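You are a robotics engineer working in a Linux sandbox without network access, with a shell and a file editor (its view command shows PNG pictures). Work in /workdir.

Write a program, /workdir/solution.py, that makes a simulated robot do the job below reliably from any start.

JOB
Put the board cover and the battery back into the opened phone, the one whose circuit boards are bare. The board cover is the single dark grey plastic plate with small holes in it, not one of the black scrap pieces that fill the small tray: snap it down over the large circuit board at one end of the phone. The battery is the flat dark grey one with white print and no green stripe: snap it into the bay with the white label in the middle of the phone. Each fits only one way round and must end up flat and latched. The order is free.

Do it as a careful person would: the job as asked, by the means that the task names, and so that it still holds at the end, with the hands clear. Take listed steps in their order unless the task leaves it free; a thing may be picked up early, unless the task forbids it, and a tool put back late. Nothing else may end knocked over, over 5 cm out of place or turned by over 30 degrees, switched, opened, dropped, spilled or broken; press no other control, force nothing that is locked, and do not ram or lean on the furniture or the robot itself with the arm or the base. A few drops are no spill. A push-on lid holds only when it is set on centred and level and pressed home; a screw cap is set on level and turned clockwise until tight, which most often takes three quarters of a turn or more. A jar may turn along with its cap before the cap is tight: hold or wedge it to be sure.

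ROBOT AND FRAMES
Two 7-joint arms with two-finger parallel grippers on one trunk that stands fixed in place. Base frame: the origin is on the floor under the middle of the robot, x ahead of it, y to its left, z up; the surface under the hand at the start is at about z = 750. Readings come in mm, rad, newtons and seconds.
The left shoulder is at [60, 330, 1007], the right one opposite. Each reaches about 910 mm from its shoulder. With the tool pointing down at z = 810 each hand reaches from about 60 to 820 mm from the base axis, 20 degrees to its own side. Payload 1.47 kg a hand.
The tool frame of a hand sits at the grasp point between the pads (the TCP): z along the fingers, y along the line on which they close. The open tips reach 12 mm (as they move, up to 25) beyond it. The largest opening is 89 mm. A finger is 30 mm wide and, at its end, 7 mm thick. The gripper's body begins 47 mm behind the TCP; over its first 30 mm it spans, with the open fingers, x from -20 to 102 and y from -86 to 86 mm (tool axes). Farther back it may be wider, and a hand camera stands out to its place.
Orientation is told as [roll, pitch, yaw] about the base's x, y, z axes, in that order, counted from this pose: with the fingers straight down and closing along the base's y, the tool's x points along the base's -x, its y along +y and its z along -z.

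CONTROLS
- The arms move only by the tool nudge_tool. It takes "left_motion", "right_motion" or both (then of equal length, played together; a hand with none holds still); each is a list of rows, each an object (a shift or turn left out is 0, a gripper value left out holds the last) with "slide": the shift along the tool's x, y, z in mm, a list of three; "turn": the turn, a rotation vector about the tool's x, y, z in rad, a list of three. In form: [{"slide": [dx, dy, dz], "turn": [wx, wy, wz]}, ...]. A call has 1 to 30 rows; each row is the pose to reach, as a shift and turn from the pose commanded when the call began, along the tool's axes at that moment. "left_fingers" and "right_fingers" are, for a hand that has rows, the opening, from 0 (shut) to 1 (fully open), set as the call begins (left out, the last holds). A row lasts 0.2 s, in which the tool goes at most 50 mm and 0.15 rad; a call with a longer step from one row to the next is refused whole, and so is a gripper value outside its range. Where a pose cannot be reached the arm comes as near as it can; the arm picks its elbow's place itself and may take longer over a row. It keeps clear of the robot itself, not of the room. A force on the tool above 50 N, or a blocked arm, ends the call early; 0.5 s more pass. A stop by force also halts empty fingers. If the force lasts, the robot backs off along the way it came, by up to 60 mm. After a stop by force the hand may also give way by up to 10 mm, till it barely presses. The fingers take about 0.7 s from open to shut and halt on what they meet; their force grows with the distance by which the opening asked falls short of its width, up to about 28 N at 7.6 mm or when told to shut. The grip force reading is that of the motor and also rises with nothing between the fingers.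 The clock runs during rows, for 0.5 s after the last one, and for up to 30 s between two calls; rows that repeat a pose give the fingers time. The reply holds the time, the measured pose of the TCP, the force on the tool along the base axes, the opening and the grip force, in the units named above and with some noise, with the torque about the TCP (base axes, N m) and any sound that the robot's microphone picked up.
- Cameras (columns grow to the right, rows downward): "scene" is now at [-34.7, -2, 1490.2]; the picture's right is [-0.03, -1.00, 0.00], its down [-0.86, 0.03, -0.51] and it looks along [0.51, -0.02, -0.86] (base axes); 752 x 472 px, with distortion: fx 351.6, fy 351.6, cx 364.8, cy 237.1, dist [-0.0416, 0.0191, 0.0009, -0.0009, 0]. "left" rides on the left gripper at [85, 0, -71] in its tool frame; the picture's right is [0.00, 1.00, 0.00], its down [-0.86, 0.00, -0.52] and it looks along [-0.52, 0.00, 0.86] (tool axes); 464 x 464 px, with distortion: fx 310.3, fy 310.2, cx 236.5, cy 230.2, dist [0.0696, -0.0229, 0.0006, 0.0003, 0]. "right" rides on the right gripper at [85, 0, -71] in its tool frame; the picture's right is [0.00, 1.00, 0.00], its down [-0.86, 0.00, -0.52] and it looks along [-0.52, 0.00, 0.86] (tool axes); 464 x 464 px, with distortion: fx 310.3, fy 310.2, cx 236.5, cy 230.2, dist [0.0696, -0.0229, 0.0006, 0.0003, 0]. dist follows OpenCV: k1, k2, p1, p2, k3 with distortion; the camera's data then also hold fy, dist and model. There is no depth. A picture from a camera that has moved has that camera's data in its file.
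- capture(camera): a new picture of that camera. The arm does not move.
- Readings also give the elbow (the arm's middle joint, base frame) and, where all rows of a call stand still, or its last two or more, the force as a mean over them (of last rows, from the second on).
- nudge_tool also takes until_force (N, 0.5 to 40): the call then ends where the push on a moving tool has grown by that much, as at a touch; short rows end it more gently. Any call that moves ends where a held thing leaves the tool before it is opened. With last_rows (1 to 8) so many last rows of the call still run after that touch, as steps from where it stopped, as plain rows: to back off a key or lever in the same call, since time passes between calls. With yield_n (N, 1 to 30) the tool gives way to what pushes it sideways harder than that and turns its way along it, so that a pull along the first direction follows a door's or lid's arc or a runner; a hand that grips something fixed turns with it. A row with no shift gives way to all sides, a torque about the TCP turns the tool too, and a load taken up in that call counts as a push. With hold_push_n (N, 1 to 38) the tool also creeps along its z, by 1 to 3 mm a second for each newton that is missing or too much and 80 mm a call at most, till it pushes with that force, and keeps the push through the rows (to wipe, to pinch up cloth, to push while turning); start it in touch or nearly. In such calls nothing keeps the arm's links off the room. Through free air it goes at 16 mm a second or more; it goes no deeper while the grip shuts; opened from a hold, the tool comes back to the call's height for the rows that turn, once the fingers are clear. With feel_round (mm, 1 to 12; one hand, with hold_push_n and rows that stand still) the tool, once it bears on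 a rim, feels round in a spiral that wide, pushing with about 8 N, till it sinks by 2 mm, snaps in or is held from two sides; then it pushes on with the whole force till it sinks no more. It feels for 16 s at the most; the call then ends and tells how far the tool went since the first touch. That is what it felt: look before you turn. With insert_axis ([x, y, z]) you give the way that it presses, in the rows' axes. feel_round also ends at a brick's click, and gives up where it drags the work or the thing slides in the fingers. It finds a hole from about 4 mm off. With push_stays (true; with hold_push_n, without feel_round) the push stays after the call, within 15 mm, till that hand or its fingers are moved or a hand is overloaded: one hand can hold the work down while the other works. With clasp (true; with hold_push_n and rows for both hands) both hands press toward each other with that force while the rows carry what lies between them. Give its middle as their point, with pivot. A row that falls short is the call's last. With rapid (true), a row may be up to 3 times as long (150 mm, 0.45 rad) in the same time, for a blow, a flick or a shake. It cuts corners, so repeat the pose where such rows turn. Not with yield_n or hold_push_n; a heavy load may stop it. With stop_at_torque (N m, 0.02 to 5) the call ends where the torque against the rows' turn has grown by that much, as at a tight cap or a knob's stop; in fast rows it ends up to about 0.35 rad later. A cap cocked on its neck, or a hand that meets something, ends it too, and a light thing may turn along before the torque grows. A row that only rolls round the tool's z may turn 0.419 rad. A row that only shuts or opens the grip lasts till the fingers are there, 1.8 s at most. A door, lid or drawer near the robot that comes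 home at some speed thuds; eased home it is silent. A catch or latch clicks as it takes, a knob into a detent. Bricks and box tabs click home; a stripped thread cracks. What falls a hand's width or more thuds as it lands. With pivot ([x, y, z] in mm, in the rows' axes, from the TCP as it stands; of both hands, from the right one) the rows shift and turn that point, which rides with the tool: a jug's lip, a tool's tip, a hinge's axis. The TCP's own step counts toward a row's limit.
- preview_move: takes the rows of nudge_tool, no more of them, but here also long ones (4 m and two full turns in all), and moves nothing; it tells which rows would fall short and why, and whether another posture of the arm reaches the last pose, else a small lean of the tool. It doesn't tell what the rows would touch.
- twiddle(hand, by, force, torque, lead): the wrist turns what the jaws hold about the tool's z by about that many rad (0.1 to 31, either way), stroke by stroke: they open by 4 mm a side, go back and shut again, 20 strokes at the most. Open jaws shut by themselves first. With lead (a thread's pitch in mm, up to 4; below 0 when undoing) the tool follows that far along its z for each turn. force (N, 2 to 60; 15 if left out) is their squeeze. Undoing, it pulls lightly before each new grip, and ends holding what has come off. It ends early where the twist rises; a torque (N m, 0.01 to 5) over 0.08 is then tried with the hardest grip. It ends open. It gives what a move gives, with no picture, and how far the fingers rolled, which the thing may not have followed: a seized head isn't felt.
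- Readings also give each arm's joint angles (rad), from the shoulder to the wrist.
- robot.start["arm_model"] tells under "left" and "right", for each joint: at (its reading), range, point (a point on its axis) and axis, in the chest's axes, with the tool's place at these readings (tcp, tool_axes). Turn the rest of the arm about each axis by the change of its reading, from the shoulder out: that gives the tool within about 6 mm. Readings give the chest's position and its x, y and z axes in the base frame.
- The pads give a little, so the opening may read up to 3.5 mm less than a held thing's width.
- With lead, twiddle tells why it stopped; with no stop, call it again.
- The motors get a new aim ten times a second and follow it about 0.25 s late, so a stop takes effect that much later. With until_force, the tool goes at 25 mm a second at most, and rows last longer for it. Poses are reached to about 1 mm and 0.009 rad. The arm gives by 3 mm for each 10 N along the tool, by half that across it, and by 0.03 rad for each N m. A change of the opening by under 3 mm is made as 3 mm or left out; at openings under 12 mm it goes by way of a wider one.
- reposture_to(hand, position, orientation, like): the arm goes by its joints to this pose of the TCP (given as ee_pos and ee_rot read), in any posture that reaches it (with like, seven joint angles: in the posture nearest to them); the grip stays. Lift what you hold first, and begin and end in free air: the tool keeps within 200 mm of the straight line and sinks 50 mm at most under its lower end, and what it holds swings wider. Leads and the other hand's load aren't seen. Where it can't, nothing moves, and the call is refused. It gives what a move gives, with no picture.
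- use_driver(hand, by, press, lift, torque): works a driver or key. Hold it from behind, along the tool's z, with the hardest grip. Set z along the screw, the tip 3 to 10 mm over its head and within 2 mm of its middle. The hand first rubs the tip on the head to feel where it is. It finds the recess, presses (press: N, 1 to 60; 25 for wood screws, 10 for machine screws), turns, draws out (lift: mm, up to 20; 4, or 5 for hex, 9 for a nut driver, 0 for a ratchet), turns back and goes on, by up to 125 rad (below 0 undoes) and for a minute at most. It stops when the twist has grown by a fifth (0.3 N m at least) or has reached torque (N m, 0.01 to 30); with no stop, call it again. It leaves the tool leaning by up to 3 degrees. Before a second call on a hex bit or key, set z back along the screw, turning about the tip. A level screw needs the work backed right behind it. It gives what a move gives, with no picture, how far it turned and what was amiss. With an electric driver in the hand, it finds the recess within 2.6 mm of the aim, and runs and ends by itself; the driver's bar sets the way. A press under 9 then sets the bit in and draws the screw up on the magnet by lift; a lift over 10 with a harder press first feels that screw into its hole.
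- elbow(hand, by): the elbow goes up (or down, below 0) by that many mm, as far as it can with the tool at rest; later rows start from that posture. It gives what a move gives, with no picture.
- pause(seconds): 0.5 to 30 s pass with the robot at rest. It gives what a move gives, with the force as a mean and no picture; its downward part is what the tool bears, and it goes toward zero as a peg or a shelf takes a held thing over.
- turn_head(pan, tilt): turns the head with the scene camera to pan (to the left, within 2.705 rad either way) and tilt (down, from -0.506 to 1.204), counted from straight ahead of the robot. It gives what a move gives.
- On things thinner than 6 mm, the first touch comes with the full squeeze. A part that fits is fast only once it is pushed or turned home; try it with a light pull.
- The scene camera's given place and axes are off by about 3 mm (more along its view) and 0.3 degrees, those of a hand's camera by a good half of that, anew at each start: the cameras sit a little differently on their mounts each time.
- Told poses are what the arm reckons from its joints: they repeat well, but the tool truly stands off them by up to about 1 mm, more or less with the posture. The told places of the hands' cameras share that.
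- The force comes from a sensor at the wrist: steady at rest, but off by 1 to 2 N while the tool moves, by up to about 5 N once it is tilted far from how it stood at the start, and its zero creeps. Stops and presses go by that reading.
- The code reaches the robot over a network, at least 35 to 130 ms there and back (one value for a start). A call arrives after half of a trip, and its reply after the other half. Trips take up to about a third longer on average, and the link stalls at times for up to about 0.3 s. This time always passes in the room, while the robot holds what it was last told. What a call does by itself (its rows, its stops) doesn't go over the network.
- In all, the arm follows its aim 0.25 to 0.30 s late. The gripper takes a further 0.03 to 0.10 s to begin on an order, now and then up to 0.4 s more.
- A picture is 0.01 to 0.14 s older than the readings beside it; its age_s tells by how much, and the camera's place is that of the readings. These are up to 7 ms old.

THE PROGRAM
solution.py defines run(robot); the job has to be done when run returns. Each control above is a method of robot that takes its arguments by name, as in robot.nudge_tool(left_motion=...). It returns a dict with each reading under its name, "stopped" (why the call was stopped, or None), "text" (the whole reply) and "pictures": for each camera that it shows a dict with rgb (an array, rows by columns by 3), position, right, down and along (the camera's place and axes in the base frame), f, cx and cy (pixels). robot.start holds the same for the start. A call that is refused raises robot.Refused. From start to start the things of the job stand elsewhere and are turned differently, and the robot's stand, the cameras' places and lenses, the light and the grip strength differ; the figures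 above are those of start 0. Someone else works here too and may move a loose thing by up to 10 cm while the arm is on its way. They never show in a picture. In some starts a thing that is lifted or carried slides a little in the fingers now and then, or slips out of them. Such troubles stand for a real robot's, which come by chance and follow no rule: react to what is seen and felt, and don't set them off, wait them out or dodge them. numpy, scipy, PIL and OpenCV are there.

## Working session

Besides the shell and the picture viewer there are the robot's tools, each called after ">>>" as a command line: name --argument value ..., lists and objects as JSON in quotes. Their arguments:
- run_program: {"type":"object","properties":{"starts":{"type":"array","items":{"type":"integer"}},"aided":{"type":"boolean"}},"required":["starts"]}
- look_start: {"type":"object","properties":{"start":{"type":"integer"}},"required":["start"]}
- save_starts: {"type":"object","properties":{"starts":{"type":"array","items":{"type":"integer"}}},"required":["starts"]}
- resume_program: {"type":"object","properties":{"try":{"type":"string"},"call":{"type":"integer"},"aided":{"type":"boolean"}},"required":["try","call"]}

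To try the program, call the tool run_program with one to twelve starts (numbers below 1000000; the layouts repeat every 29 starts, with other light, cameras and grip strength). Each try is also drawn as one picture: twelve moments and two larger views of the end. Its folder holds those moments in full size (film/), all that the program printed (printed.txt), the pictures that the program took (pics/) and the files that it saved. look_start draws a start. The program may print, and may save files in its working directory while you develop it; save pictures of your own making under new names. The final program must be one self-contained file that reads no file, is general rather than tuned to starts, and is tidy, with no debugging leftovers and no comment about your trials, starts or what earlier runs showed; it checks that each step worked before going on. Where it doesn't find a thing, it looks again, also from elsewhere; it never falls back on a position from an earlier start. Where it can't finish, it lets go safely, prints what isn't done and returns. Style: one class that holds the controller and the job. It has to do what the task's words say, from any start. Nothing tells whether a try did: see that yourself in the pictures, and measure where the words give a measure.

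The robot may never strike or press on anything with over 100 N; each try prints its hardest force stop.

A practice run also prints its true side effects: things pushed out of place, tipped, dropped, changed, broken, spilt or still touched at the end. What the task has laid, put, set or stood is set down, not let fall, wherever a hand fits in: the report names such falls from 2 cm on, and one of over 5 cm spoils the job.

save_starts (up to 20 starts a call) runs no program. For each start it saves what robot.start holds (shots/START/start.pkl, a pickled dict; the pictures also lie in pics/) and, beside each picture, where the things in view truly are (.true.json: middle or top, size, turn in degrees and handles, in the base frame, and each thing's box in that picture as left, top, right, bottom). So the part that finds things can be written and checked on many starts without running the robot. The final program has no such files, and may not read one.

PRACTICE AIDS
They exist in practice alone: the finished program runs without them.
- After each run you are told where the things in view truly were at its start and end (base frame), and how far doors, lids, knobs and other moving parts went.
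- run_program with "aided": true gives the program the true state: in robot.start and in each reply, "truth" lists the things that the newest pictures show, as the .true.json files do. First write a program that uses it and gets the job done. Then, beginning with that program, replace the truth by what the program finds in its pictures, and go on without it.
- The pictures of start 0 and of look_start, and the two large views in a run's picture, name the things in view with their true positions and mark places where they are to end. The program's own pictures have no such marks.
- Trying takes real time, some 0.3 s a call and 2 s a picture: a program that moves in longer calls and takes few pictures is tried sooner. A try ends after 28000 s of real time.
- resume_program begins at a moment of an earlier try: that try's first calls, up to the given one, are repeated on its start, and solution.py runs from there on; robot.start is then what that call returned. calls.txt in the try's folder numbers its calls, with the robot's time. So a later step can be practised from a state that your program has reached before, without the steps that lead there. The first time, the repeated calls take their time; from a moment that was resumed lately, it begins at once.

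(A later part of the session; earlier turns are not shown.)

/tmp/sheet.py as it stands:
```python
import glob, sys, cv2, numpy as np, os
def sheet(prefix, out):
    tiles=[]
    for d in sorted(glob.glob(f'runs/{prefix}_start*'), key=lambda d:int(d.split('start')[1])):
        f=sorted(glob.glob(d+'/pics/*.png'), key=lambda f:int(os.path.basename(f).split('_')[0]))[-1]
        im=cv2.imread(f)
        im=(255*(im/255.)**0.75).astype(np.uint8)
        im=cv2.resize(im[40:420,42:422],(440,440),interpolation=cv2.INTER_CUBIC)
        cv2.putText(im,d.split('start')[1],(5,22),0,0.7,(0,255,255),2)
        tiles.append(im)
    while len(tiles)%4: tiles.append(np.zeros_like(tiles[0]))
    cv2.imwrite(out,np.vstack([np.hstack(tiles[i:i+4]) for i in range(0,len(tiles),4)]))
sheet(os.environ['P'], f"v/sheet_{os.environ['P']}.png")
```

>>> run_program --starts '[1022,1023,1024,1025,1026,1027,1028,1029]'

```text
start 1022: the program ran to its end; ended at 151 s after 102 calls; force stops 0; side effects: none; picture: runs/043_start1022/film.png
truly, at the start (base frame, mm): opened phone middle [568.0, 115.0, 753.0], turned -92.0 degrees; old phone battery middle [490.0, -50.0, 753.0], turned 90.0 degrees; black board cover middle [490.0, 150.0, 752.0], turned 90.0 degrees; long volume key middle [533.0, 164.0, 754.0], slid to -0.0 (shut 0.0, open 1.0); metal spudger middle [631.0, -130.0, 754.0], turned -158.0 degrees; blue double brush middle [638.0, -103.0, 759.0], turned -63.0 degrees; curved tweezers leg middle [631.0, -179.0, 756.0], turned to -0.0 degrees (shut 0.0, open 6.0); curved tweezers middle [621.0, -180.0, 758.0], turned 138.0 degrees; precision screwdriver middle [694.0, -43.0, 757.0], turned -144.0 degrees; charger switch middle [625.0, -349.0, 770.0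], slid to 0.0 (shut 0.0, open 14.0); flat wooden brush middle [761.0, -116.0, 754.0], turned -7.0 degrees; screwdriver swivel middle [750.0, -2.0, 758.0], turned to 0.0 degrees (shut 0.0, open 360.0); white back cover middle [718.0, 146.0, 754.0], turned 136.0 degrees; bottle cap middle [839.0, -25.0, 901.0], turned -90.0 degrees; big yellow screwdriver middle [820.0, -97.0, 758.0], turned -6.0 degrees; speaker module middle [750.0, 380.0, 752.0], turned -90.0 degrees
truly, at the end (base frame, mm): opened phone middle [572.0, 112.0, 753.0], turned -92.0 degrees; charger switch middle [625.0, -349.0, 770.0], slid to 0.0 (shut 0.0, open 14.0); battery charger middle [664.0, -384.0, 758.0], turned -90.0 degrees; new phone battery middle [500.0, -500.0, 753.0], turned -78.0 degrees; speaker module middle [750.0, 380.0, 752.0], turned -90.0 degrees; steel parts dish middle [510.0, -620.0, 771.0], turned -90.0 degrees; curved tweezers middle [621.0, -180.0, 758.0], turned 138.0 degrees; curved tweezers leg middle [630.0, -179.0, 756.0], turned to -0.0 degrees (shut 0.0, open 6.0); black board cover middle [573.0, 159.0, 757.0], turned -91.0 degrees; long volume key middle [537.0, 161.0, 754.0], slid to -0.0 (shut 0.0, open 1.0); black desk bin middle [783.0, 552.0, 810.0], turned -90.0 degrees; phone power key middle [536.0, 145.0, 754.0], slid to -0.0 (shut 0.0, open 1.0); green toothbrush middle [773.0, -254.0, 758.0], turned -13.0 degrees; metal spudger middle [631.0, -130.0, 754.0], turned -158.0 degrees; long maroon brush middle [781.0, -226.0, 755.0], turned 0.0 degrees; small speckled brush middle [786.0, -211.0, 753.0], turned 2.0 degrees
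truly, parts that move: long volume key slides from 0 (shut) to 1 (open) mm: -0 at the start, -0 to -0 on the way, -0 at the end; curved tweezers leg turns from 0 (shut) to 6 (open) degrees: -0 at the start, -0 to -0 on the way, -0 at the end; charger switch slides from 0 (shut) to 14 (open) mm: 0 at the start, 0 to 0 on the way, 0 at the end; screwdriver swivel turns from 0 (shut) to 360 (open) degrees: 0 at the start, 0 to 0 on the way, 0 at the end; phone power key slides from 0 (shut) to 1 (open) mm: -0 at the start, -0 to -0 on the way, -0 at the end
The board cover is latched in the phone.
The battery is latched in the phone.

start 1023: the program ran to its end; ended at 174 s after 129 calls; force stops 0; side effects: none; picture: runs/043_start1023/film.png
truly, at the start (base frame, mm): opened phone middle [659.0, 33.0, 753.0], turned 177.0 degrees; black board cover middle [590.0, 100.0, 752.0], turned 90.0 degrees; old phone battery middle [590.0, -100.0, 753.0], turned 90.0 degrees; metal spudger middle [731.0, -180.0, 754.0], turned -158.0 degrees; blue double brush middle [738.0, -153.0, 759.0], turned -63.0 degrees; curved tweezers middle [721.0, -230.0, 758.0], turned 138.0 degrees; curved tweezers leg middle [730.0, -229.0, 756.0], turned to -0.0 degrees (shut 0.0, open 6.0)
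truly, at the end (base frame, mm): opened phone middle [664.0, 30.0, 753.0], turned 178.0 degrees; charger switch middle [725.0, -399.0, 770.0], slid to 0.0 (shut 0.0, open 14.0); new phone battery middle [600.0, -550.0, 753.0], turned -78.0 degrees; battery charger middle [764.0, -434.0, 758.0], turned -90.0 degrees; curved tweezers middle [721.0, -230.0, 758.0], turned 138.0 degrees; curved tweezers leg middle [730.0, -229.0, 756.0], turned to -0.0 degrees (shut 0.0, open 6.0); steel parts dish middle [610.0, -670.0, 771.0], turned -90.0 degrees; metal spudger middle [731.0, -180.0, 754.0], turned -158.0 degrees; blue double brush middle [738.0, -153.0, 759.0], turned -63.0 degrees; speaker module middle [850.0, 330.0, 752.0], turned -90.0 degrees; black desk bin middle [883.0, 502.0, 810.0], turned -90.0 degrees; green toothbrush middle [873.0, -304.0, 758.0], turned -13.0 degrees; long maroon brush middle [880.0, -276.0, 755.0], turned 0.0 degrees; small speckled brush middle [886.0, -261.0, 753.0], turned 2.0 degrees
truly, parts that move: curved tweezers leg turns from 0 (shut) to 6 (open) degrees: -0 at the start, -0 to -0 on the way, -0 at the end; charger switch slides from 0 (shut) to 14 (open) mm: 0 at the start, 0 to 0 on the way, 0 at the end; screwdriver swivel turns from 0 (shut) to 360 (open) degrees: 0 at the start, 0 to 0 on the way, 0 at the end; phone power key slides from 0 (shut) to 1 (open) mm: -0 at the start, -0 to -0 on the way, -0 at the end; long volume key slides from 0 (shut) to 1 (open) mm: -0 at the start, -0 to -0 on the way, -0 at the end; straight tweezers leg turns from 0 (shut) to 8 (open) degrees: -0 at the start, -0 to -0 on the way, -0 at the end
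The board cover is latched in the phone.
Setback: the battery slipped out of the fingers
The battery is latched in the phone.

start 1024: the program ran to its end; ended at 210 s after 144 calls; force stops 0; side effects: none; picture: runs/043_start1024/film.png
truly, at the start (base frame, mm): opened phone middle [602.0, 55.0, 753.0], turned 1.0 degrees; old phone battery middle [490.0, -50.0, 753.0], turned 90.0 degrees; long volume key middle [555.0, 18.0, 754.0], slid to -0.0 (shut 0.0, open 1.0); metal spudger middle [631.0, -130.0, 754.0], turned -158.0 degrees; blue double brush middle [638.0, -103.0, 759.0], turned -63.0 degrees; curved tweezers middle [621.0, -180.0, 758.0], turned 138.0 degrees; curved tweezers leg middle [631.0, -179.0, 756.0], turned to -0.0 degrees (shut 0.0, open 6.0); black board cover middle [490.0, 150.0, 752.0], turned 90.0 degrees; precision screwdriver middle [694.0, -43.0, 757.0], turned -144.0 degrees; charger switch middle [625.0, -349.0, 770.0], slid to 0.0 (shut 0.0, open 14.0); flat wooden brush middle [761.0, -116.0, 754.0], turned -7.0 degrees; screwdriver swivel middle [750.0, -2.0, 758.0], turned to 0.0 degrees (shut 0.0, open 360.0); bottle cap middle [839.0, -25.0, 901.0], turned -90.0 degrees; big yellow screwdriver middle [820.0, -97.0, 758.0], turned -6.0 degrees; white back cover middle [718.0, 146.0, 754.0], turned 136.0 degrees; small speckled brush middle [786.0, -211.0, 753.0], turned 2.0 degrees
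truly, at the end (base frame, mm): opened phone middle [603.0, 54.0, 753.0], turned 1.0 degrees; charger switch middle [625.0, -349.0, 770.0], slid to 0.0 (shut 0.0, open 14.0); battery charger middle [664.0, -384.0, 758.0], turned -90.0 degrees; new phone battery middle [500.0, -500.0, 753.0], turned -78.0 degrees; speaker module middle [750.0, 380.0, 752.0], turned -90.0 degrees; steel parts dish middle [510.0, -620.0, 771.0], turned -90.0 degrees; curved tweezers middle [621.0, -180.0, 758.0], turned 138.0 degrees; curved tweezers leg middle [630.0, -179.0, 756.0], turned to -0.0 degrees (shut 0.0, open 6.0); black desk bin middle [783.0, 552.0, 810.0], turned -90.0 degrees; green toothbrush middle [773.0, -254.0, 758.0], turned -13.0 degrees; metal spudger middle [631.0, -130.0, 754.0], turned -158.0 degrees; long maroon brush middle [781.0, -226.0, 755.0], turned 0.0 degrees; small speckled brush middle [786.0, -211.0, 753.0], turned 2.0 degrees; blue double brush middle [638.0, -103.0, 759.0], turned -63.0 degrees; white back cover middle [718.0, 146.0, 754.0], turned 136.0 degrees; red screwdriver middle [806.0, -195.0, 757.0], turned 8.0 degrees
truly, parts that move: long volume key slides from 0 (shut) to 1 (open) mm: -0 at the start, -0 to -0 on the way, -0 at the end; curved tweezers leg turns from 0 (shut) to 6 (open) degrees: -0 at the start, -0 to -0 on the way, -0 at the end; charger switch slides from 0 (shut) to 14 (open) mm: 0 at the start, 0 to 0 on the way, 0 at the end; screwdriver swivel turns from 0 (shut) to 360 (open) degrees: 0 at the start, 0 to 0 on the way, 0 at the end; broad tweezers leg turns from 0 (shut) to 4 (open) degrees: -0 at the start, -0 to -0 on the way, -0 at the end; phone power key slides from 0 (shut) to 1 (open) mm: -0 at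 the start, -0 to -0 on the way, -0 at the end; straight tweezers leg turns from 0 (shut) to 8 (open) degrees: -0 at the start, -0 to -0 on the way, -0 at the end
Setback: the board cover slipped out of the fingers
Setback: the board cover slipped out of the fingers
The board cover is latched in the phone.
The battery is latched in the phone.

start 1025: the program ran to its end; ended at 234 s after 187 calls; force stops 0; side effects: none; picture: runs/043_start1025/film.png
truly, at the start (base frame, mm): opened phone middle [589.0, -6.0, 753.0], turned 172.0 degrees; black board cover middle [540.0, 100.0, 752.0], turned 90.0 degrees; old phone battery middle [540.0, -100.0, 753.0], turned 90.0 degrees; metal spudger middle [681.0, -180.0, 754.0], turned -158.0 degrees; curved tweezers middle [671.0, -230.0, 758.0], turned 138.0 degrees; curved tweezers leg middle [680.0, -229.0, 756.0], turned to -0.0 degrees (shut 0.0, open 6.0); blue double brush middle [688.0, -153.0, 759.0], turned -63.0 degrees; charger switch middle [675.0, -399.0, 770.0], slid to 0.0 (shut 0.0, open 14.0); precision screwdriver middle [744.0, -93.0, 757.0], turned -144.0 degrees; white back cover middle [768.0, 96.0, 754.0], turned 136.0 degrees
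truly, at the end (base frame, mm): opened phone middle [593.0, -7.0, 753.0], turned 171.0 degrees; charger switch middle [675.0, -399.0, 770.0], slid to 0.0 (shut 0.0, open 14.0); new phone battery middle [550.0, -550.0, 753.0], turned -78.0 degrees; battery charger middle [714.0, -434.0, 758.0], turned -90.0 degrees; curved tweezers middle [671.0, -230.0, 758.0], turned 138.0 degrees; curved tweezers leg middle [680.0, -229.0, 756.0], turned to -0.0 degrees (shut 0.0, open 6.0); metal spudger middle [681.0, -180.0, 754.0], turned -158.0 degrees; speaker module middle [800.0, 330.0, 752.0], turned -90.0 degrees; steel parts dish middle [560.0, -670.0, 771.0], turned -90.0 degrees; black desk bin middle [833.0, 502.0, 810.0], turned -90.0 degrees; blue double brush middle [688.0, -153.0, 759.0], turned -63.0 degrees; green toothbrush middle [823.0, -304.0, 758.0], turned -13.0 degrees; long maroon brush middle [830.0, -276.0, 755.0], turned 0.0 degrees; small speckled brush middle [836.0, -261.0, 753.0], turned 2.0 degrees; red screwdriver middle [856.0, -245.0, 757.0], turned 8.0 degrees; broad tweezers leg middle [837.0, -232.0, 756.0], turned to -0.0 degrees (shut 0.0, open 4.0)
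truly, parts that move: curved tweezers leg turns from 0 (shut) to 6 (open) degrees: -0 at the start, -0 to -0 on the way, -0 at the end; charger switch slides from 0 (shut) to 14 (open) mm: 0 at the start, 0 to 0 on the way, 0 at the end; broad tweezers leg turns from 0 (shut) to 4 (open) degrees: -0 at the start, -0 to -0 on the way, -0 at the end; screwdriver swivel turns from 0 (shut) to 360 (open) degrees: 0 at the start, 0 to 0 on the way, 0 at the end; phone power key slides from 0 (shut) to 1 (open) mm: -0 at the start, -0 to -0 on the way, -0 at the end; long volume key slides from 0 (shut) to 1 (open) mm: -0 at the start, -0 to -0 on the way, -0 at the end; straight tweezers leg turns from 0 (shut) to 8 (open) degrees: -0 at the start, -0 to -0 on the way, -0 at the end
Setback: the board cover slipped out of the fingers
Setback: the board cover slipped out of the fingers
The board cover is latched in the phone.
Setback: the battery slipped out of the fingers
Setback: the battery slipped out of the fingers
The battery is latched in the phone.

start 1026: the program ran to its end; ended at 147 s after 102 calls; force stops 0; side effects: none; picture: runs/043_start1026/film.png
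truly, at the start (base frame, mm): opened phone middle [562.0, 65.0, 753.0], turned -14.0 degrees; curved tweezers leg middle [631.0, -179.0, 756.0], turned to -0.0 degrees (shut 0.0, open 6.0); curved tweezers middle [621.0, -180.0, 758.0], turned 138.0 degrees; charger switch middle [625.0, -349.0, 770.0], slid to 0.0 (shut 0.0, open 14.0); metal spudger middle [631.0, -130.0, 754.0], turned -158.0 degrees; blue double brush middle [638.0, -103.0, 759.0], turned -63.0 degrees; green toothbrush middle [773.0, -254.0, 758.0], turned -13.0 degrees; small speckled brush middle [786.0, -211.0, 753.0], turned 2.0 degrees; long maroon brush middle [781.0, -226.0, 755.0], turned 0.0 degrees; battery charger middle [664.0, -384.0, 758.0], turned -90.0 degrees; red screwdriver middle [806.0, -195.0, 757.0], turned 8.0 degrees; broad tweezers leg middle [787.0, -182.0, 756.0], turned to -0.0 degrees (shut 0.0, open 4.0); broad tweezers middle [782.0, -184.0, 752.0], turned -159.0 degrees; flat wooden brush middle [761.0, -116.0, 754.0], turned -7.0 degrees; straight tweezers middle [786.0, -149.0, 756.0], turned 180.0 degrees; straight tweezers leg middle [793.0, -141.0, 756.0], turned to -0.0 degrees (shut 0.0, open 8.0)
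truly, at the end (base frame, mm): opened phone middle [565.0, 63.0, 753.0], turned -14.0 degrees; charger switch middle [625.0, -349.0, 770.0], slid to 0.0 (shut 0.0, open 14.0); battery charger middle [664.0, -384.0, 758.0], turned -90.0 degrees; new phone battery middle [500.0, -500.0, 753.0], turned -78.0 degrees; speaker module middle [750.0, 380.0, 752.0], turned -90.0 degrees; steel parts dish middle [510.0, -620.0, 771.0], turned -90.0 degrees; curved tweezers middle [621.0, -180.0, 758.0], turned 138.0 degrees; curved tweezers leg middle [630.0, -179.0, 756.0], turned to -0.0 degrees (shut 0.0, open 6.0); black desk bin middle [783.0, 552.0, 810.0], turned -90.0 degrees; green toothbrush middle [773.0, -254.0, 758.0], turned -13.0 degrees; metal spudger middle [631.0, -130.0, 754.0], turned -158.0 degrees; long maroon brush middle [781.0, -226.0, 755.0], turned 0.0 degrees; small speckled brush middle [786.0, -211.0, 753.0], turned 2.0 degrees; blue double brush middle [638.0, -103.0, 759.0], turned -63.0 degrees; white back cover middle [718.0, 146.0, 754.0], turned 136.0 degrees; red screwdriver middle [806.0, -195.0, 757.0], turned 8.0 degrees
truly, parts that move: curved tweezers leg turns from 0 (shut) to 6 (open) degrees: -0 at the start, -0 to -0 on the way, -0 at the end; charger switch slides from 0 (shut) to 14 (open) mm: 0 at the start, 0 to 0 on the way, 0 at the end; broad tweezers leg turns from 0 (shut) to 4 (open) degrees: -0 at the start, -0 to -0 on the way, -0 at the end; straight tweezers leg turns from 0 (shut) to 8 (open) degrees: -0 at the start, -0 to -0 on the way, -0 at the end; screwdriver swivel turns from 0 (shut) to 360 (open) degrees: 0 at the start, 0 to 0 on the way, 0 at the end; long volume key slides from 0 (shut) to 1 (open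) mm: -0 at the start, -0 to -0 on the way, -0 at the end; phone power key slides from 0 (shut) to 1 (open) mm: -0 at the start, -0 to -0 on the way, -0 at the end
The board cover is latched in the phone.
The battery is latched in the phone.

start 1027: the program ran to its end; ended at 163 s after 143 calls; force stops 0; side effects: none; picture: runs/043_start1027/film.png
truly, at the start (base frame, mm): opened phone middle [662.0, -8.0, 753.0], turned -133.0 degrees; old phone battery middle [540.0, -150.0, 753.0], turned 90.0 degrees; metal spudger middle [681.0, -230.0, 754.0], turned -158.0 degrees; blue double brush middle [688.0, -203.0, 759.0], turned -63.0 degrees; curved tweezers middle [671.0, -280.0, 758.0], turned 138.0 degrees; curved tweezers leg middle [680.0, -279.0, 756.0], turned to -0.0 degrees (shut 0.0, open 6.0); black board cover middle [540.0, 50.0, 752.0], turned 90.0 degrees; precision screwdriver middle [744.0, -143.0, 757.0], turned -144.0 degrees; charger switch middle [675.0, -449.0, 770.0], slid to 0.0 (shut 0.0, open 14.0); long volume key middle [667.0, 52.0, 754.0], slid to -0.0 (shut 0.0, open 1.0); flat wooden brush middle [811.0, -216.0, 754.0], turned -7.0 degrees; screwdriver swivel middle [800.0, -102.0, 758.0], turned to 0.0 degrees (shut 0.0, open 360.0); big yellow screwdriver middle [870.0, -197.0, 758.0], turned -6.0 degrees; small rubber seal middle [832.0, -163.0, 751.0], turned -28.0 degrees; small speckled brush middle [836.0, -311.0, 753.0], turned 2.0 degrees; red screwdriver middle [856.0, -295.0, 757.0], turned 8.0 degrees
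truly, at the end (base frame, mm): opened phone middle [661.0, -51.0, 753.0], turned -132.0 degrees; charger switch middle [675.0, -449.0, 770.0], slid to 0.0 (shut 0.0, open 14.0); curved tweezers middle [671.0, -280.0, 758.0], turned 138.0 degrees; curved tweezers leg middle [680.0, -279.0, 756.0], turned to -0.0 degrees (shut 0.0, open 6.0); battery charger middle [714.0, -484.0, 758.0], turned -90.0 degrees; new phone battery middle [550.0, -600.0, 753.0], turned -78.0 degrees; metal spudger middle [681.0, -230.0, 754.0], turned -158.0 degrees; blue double brush middle [688.0, -203.0, 759.0], turned -63.0 degrees; black desk bin middle [833.0, 452.0, 810.0], turned -90.0 degrees; green toothbrush middle [823.0, -354.0, 758.0], turned -13.0 degrees; speaker module middle [800.0, 280.0, 752.0], turned -90.0 degrees; long maroon brush middle [830.0, -326.0, 755.0], turned 0.0 degrees; small speckled brush middle [836.0, -311.0, 753.0], turned 2.0 degrees; red screwdriver middle [856.0, -295.0, 757.0], turned 8.0 degrees; broad tweezers leg middle [837.0, -282.0, 756.0], turned to -0.0 degrees (shut 0.0, open 4.0); broad tweezers middle [832.0, -284.0, 752.0], turned -159.0 degrees
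truly, parts that move: curved tweezers leg turns from 0 (shut) to 6 (open) degrees: -0 at the start, -0 to -0 on the way, -0 at the end; charger switch slides from 0 (shut) to 14 (open) mm: 0 at the start, 0 to 0 on the way, 0 at the end; long volume key slides from 0 (shut) to 1 (open) mm: -0 at the start, -0 to -0 on the way, -0 at the end; screwdriver swivel turns from 0 (shut) to 360 (open) degrees: 0 at the start, 0 to 0 on the way, 0 at the end; broad tweezers leg turns from 0 (shut) to 4 (open) degrees: -0 at the start, -0 to -0 on the way, -0 at the end; phone power key slides from 0 (shut) to 1 (open) mm: -0 at the start, -0 to -0 on the way, -0 at the end; straight tweezers leg turns from 0 (shut) to 8 (open) degrees: -0 at the start, -0 to -0 on the way, -0 at the end
The board cover is latched in the phone.
The battery is latched in the phone.

start 1028: the program ran to its end; ended at 162 s after 114 calls; force stops 0; side effects: none; picture: runs/043_start1028/film.png
truly, at the start (base frame, mm): opened phone middle [656.0, 44.0, 753.0], turned 140.0 degrees; curved tweezers middle [671.0, -230.0, 758.0], turned 138.0 degrees; curved tweezers leg middle [680.0, -229.0, 756.0], turned to -0.0 degrees (shut 0.0, open 6.0); metal spudger middle [681.0, -180.0, 754.0], turned -158.0 degrees; blue double brush middle [688.0, -153.0, 759.0], turned -63.0 degrees; charger switch middle [675.0, -399.0, 770.0], slid to 0.0 (shut 0.0, open 14.0); black board cover middle [540.0, 100.0, 752.0], turned 90.0 degrees; old phone battery middle [540.0, -100.0, 753.0], turned 90.0 degrees; battery charger middle [714.0, -434.0, 758.0], turned -90.0 degrees; green toothbrush middle [823.0, -304.0, 758.0], turned -13.0 degrees; small speckled brush middle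 [836.0, -261.0, 753.0], turned 2.0 degrees; long maroon brush middle [830.0, -276.0, 755.0], turned 0.0 degrees; precision screwdriver middle [744.0, -93.0, 757.0], turned -144.0 degrees; red screwdriver middle [856.0, -245.0, 757.0], turned 8.0 degrees; flat wooden brush middle [811.0, -166.0, 754.0], turned -7.0 degrees; broad tweezers leg middle [837.0, -232.0, 756.0], turned to -0.0 degrees (shut 0.0, open 4.0)
truly, at the end (base frame, mm): opened phone middle [658.0, 42.0, 753.0], turned 140.0 degrees; charger switch middle [675.0, -399.0, 770.0], slid to 0.0 (shut 0.0, open 14.0); new phone battery middle [550.0, -550.0, 753.0], turned -78.0 degrees; battery charger middle [714.0, -434.0, 758.0], turned -90.0 degrees; curved tweezers middle [671.0, -230.0, 758.0], turned 138.0 degrees; curved tweezers leg middle [680.0, -229.0, 756.0], turned to -0.0 degrees (shut 0.0, open 6.0); metal spudger middle [681.0, -180.0, 754.0], turned -158.0 degrees; speaker module middle [800.0, 330.0, 752.0], turned -90.0 degrees; steel parts dish middle [560.0, -670.0, 771.0], turned -90.0 degrees; black desk bin middle [833.0, 502.0, 810.0], turned -90.0 degrees; blue double brush middle [688.0, -153.0, 759.0], turned -63.0 degrees; green toothbrush middle [823.0, -304.0, 758.0], turned -13.0 degrees; long maroon brush middle [830.0, -276.0, 755.0], turned 0.0 degrees; small speckled brush middle [836.0, -261.0, 753.0], turned 2.0 degrees; red screwdriver middle [856.0, -245.0, 757.0], turned 8.0 degrees; broad tweezers leg middle [837.0, -232.0, 756.0], turned to -0.0 degrees (shut 0.0, open 4.0)
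truly, parts that move: curved tweezers leg turns from 0 (shut) to 6 (open) degrees: -0 at the start, -0 to -0 on the way, -0 at the end; charger switch slides from 0 (shut) to 14 (open) mm: 0 at the start, 0 to 0 on the way, 0 at the end; broad tweezers leg turns from 0 (shut) to 4 (open) degrees: -0 at the start, -0 to -0 on the way, -0 at the end; screwdriver swivel turns from 0 (shut) to 360 (open) degrees: 0 at the start, 0 to 0 on the way, 0 at the end; phone power key slides from 0 (shut) to 1 (open) mm: -0 at the start, -0 to -0 on the way, -0 at the end; long volume key slides from 0 (shut) to 1 (open) mm: -0 at the start, -0 to -0 on the way, -0 at the end
The board cover is latched in the phone.
The battery is latched in the phone.

start 1029: the program ran to its end; ended at 160 s after 106 calls; force stops 0; side effects: none; picture: runs/043_start1029/film.png
truly, at the start (base frame, mm): opened phone middle [662.0, 14.0, 753.0], turned 12.0 degrees; black board cover middle [540.0, 100.0, 752.0], turned 90.0 degrees; old phone battery middle [540.0, -100.0, 753.0], turned 90.0 degrees; curved tweezers middle [672.0, -230.0, 758.0], turned 138.0 degrees; curved tweezers leg middle [681.0, -229.0, 756.0], turned to -0.0 degrees (shut 0.0, open 6.0); metal spudger middle [681.0, -180.0, 754.0], turned -158.0 degrees; long volume key middle [623.0, -32.0, 754.0], slid to -0.0 (shut 0.0, open 1.0); blue double brush middle [688.0, -152.0, 759.0], turned -63.0 degrees; charger switch middle [675.0, -399.0, 770.0], slid to 0.0 (shut 0.0, open 14.0); white back cover middle [768.0, 96.0, 754.0], turned 136.0 degrees; battery charger middle [714.0, -434.0, 758.0], turned -90.0 degrees; speaker module middle [800.0, 330.0, 752.0], turned -90.0 degrees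; new phone battery middle [550.0, -550.0, 753.0], turned -78.0 degrees; precision screwdriver middle [744.0, -93.0, 757.0], turned -144.0 degrees; green toothbrush middle [823.0, -303.0, 758.0], turned -13.0 degrees; flat wooden brush middle [812.0, -166.0, 754.0], turned -7.0 degrees
truly, at the end (base frame, mm): opened phone middle [666.0, 12.0, 753.0], turned 11.0 degrees; charger switch middle [675.0, -399.0, 770.0], slid to 0.0 (shut 0.0, open 14.0); new phone battery middle [550.0, -550.0, 753.0], turned -78.0 degrees; battery charger middle [714.0, -434.0, 758.0], turned -90.0 degrees; curved tweezers middle [672.0, -230.0, 758.0], turned 138.0 degrees; curved tweezers leg middle [681.0, -229.0, 756.0], turned to -0.0 degrees (shut 0.0, open 6.0); metal spudger middle [681.0, -180.0, 754.0], turned -158.0 degrees; speaker module middle [800.0, 330.0, 752.0], turned -90.0 degrees; steel parts dish middle [560.0, -670.0, 771.0], turned -90.0 degrees; black desk bin middle [833.0, 502.0, 810.0], turned -90.0 degrees; blue double brush middle [688.0, -152.0, 759.0], turned -63.0 degrees; green toothbrush middle [823.0, -303.0, 758.0], turned -13.0 degrees; long maroon brush middle [831.0, -276.0, 755.0], turned 0.0 degrees; small speckled brush middle [836.0, -261.0, 753.0], turned 2.0 degrees; red screwdriver middle [856.0, -245.0, 757.0], turned 8.0 degrees; broad tweezers leg middle [837.0, -232.0, 756.0], turned to -0.0 degrees (shut 0.0, open 4.0)
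truly, parts that move: curved tweezers leg turns from 0 (shut) to 6 (open) degrees: -0 at the start, -0 to -0 on the way, -0 at the end; long volume key slides from 0 (shut) to 1 (open) mm: -0 at the start, -0 to -0 on the way, -0 at the end; charger switch slides from 0 (shut) to 14 (open) mm: 0 at the start, 0 to 0 on the way, 0 at the end; screwdriver swivel turns from 0 (shut) to 360 (open) degrees: 0 at the start, 0 to 0 on the way, 0 at the end; phone power key slides from 0 (shut) to 1 (open) mm: -0 at the start, -0 to -0 on the way, -0 at the end; broad tweezers leg turns from 0 (shut) to 4 (open) degrees: -0 at the start, -0 to -0 on the way, -0 at the end
The board cover is latched in the phone.
The battery is latched in the phone.
```

```bash
cd /workdir && sed -e "s#f'runs/{prefix}_start\*'#'runs/04[23]_start*'#" -e 's/(440,440)/(300,300)/' -e 's/%4/%6/' -e 's/i:i+4/i:i+6/' -e 's/len(tiles),4)/len(tiles),6)/' /tmp/sheet.py > /tmp/sheet2.py && P=042 python < /tmp/sheet2.py
cmp solution.py final_v2.py && cmp solution.py runs/043_start1029/solution.py && echo same
echo "tries with slips: $(grep -lE 'slipped|left the tool' runs/04[123]_start*/printed.txt | wc -l)"; cat runs/04[123]_start*/printed.txt | sed 's/\[.*//' | sort | uniq -c
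```

```text
same
tries with slips: 14
      1 Setback: stopped in row 1 (left hand): the held thing left the tool; the commanded pose is now the measured one
     17 Setback: the battery slipped out of the fingers
      1 Setback: the board cover is not in its guide
     14 Setback: the board cover slipped out of the fingers
      1 Setback: the fingers did not get hold of the board cover
      1 Setback: the left hand cannot reach 
     29 The battery is latched in the phone.
     29 The board cover is latched in the phone.
```

View /workdir/v/sheet_042.png

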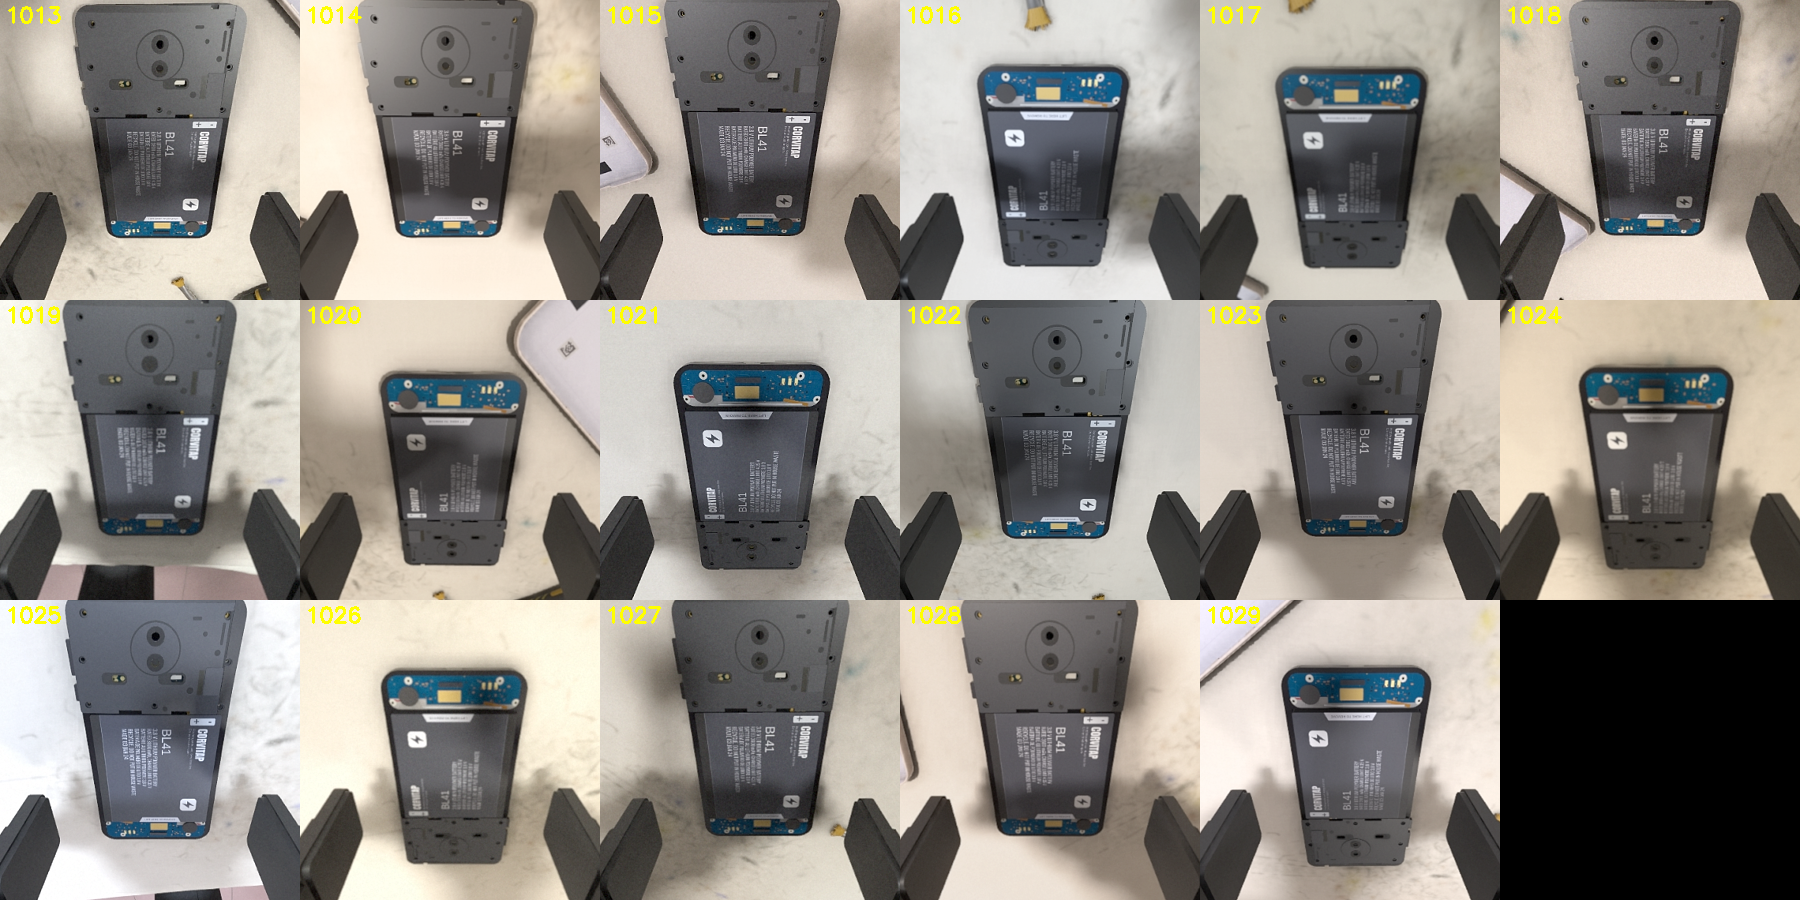

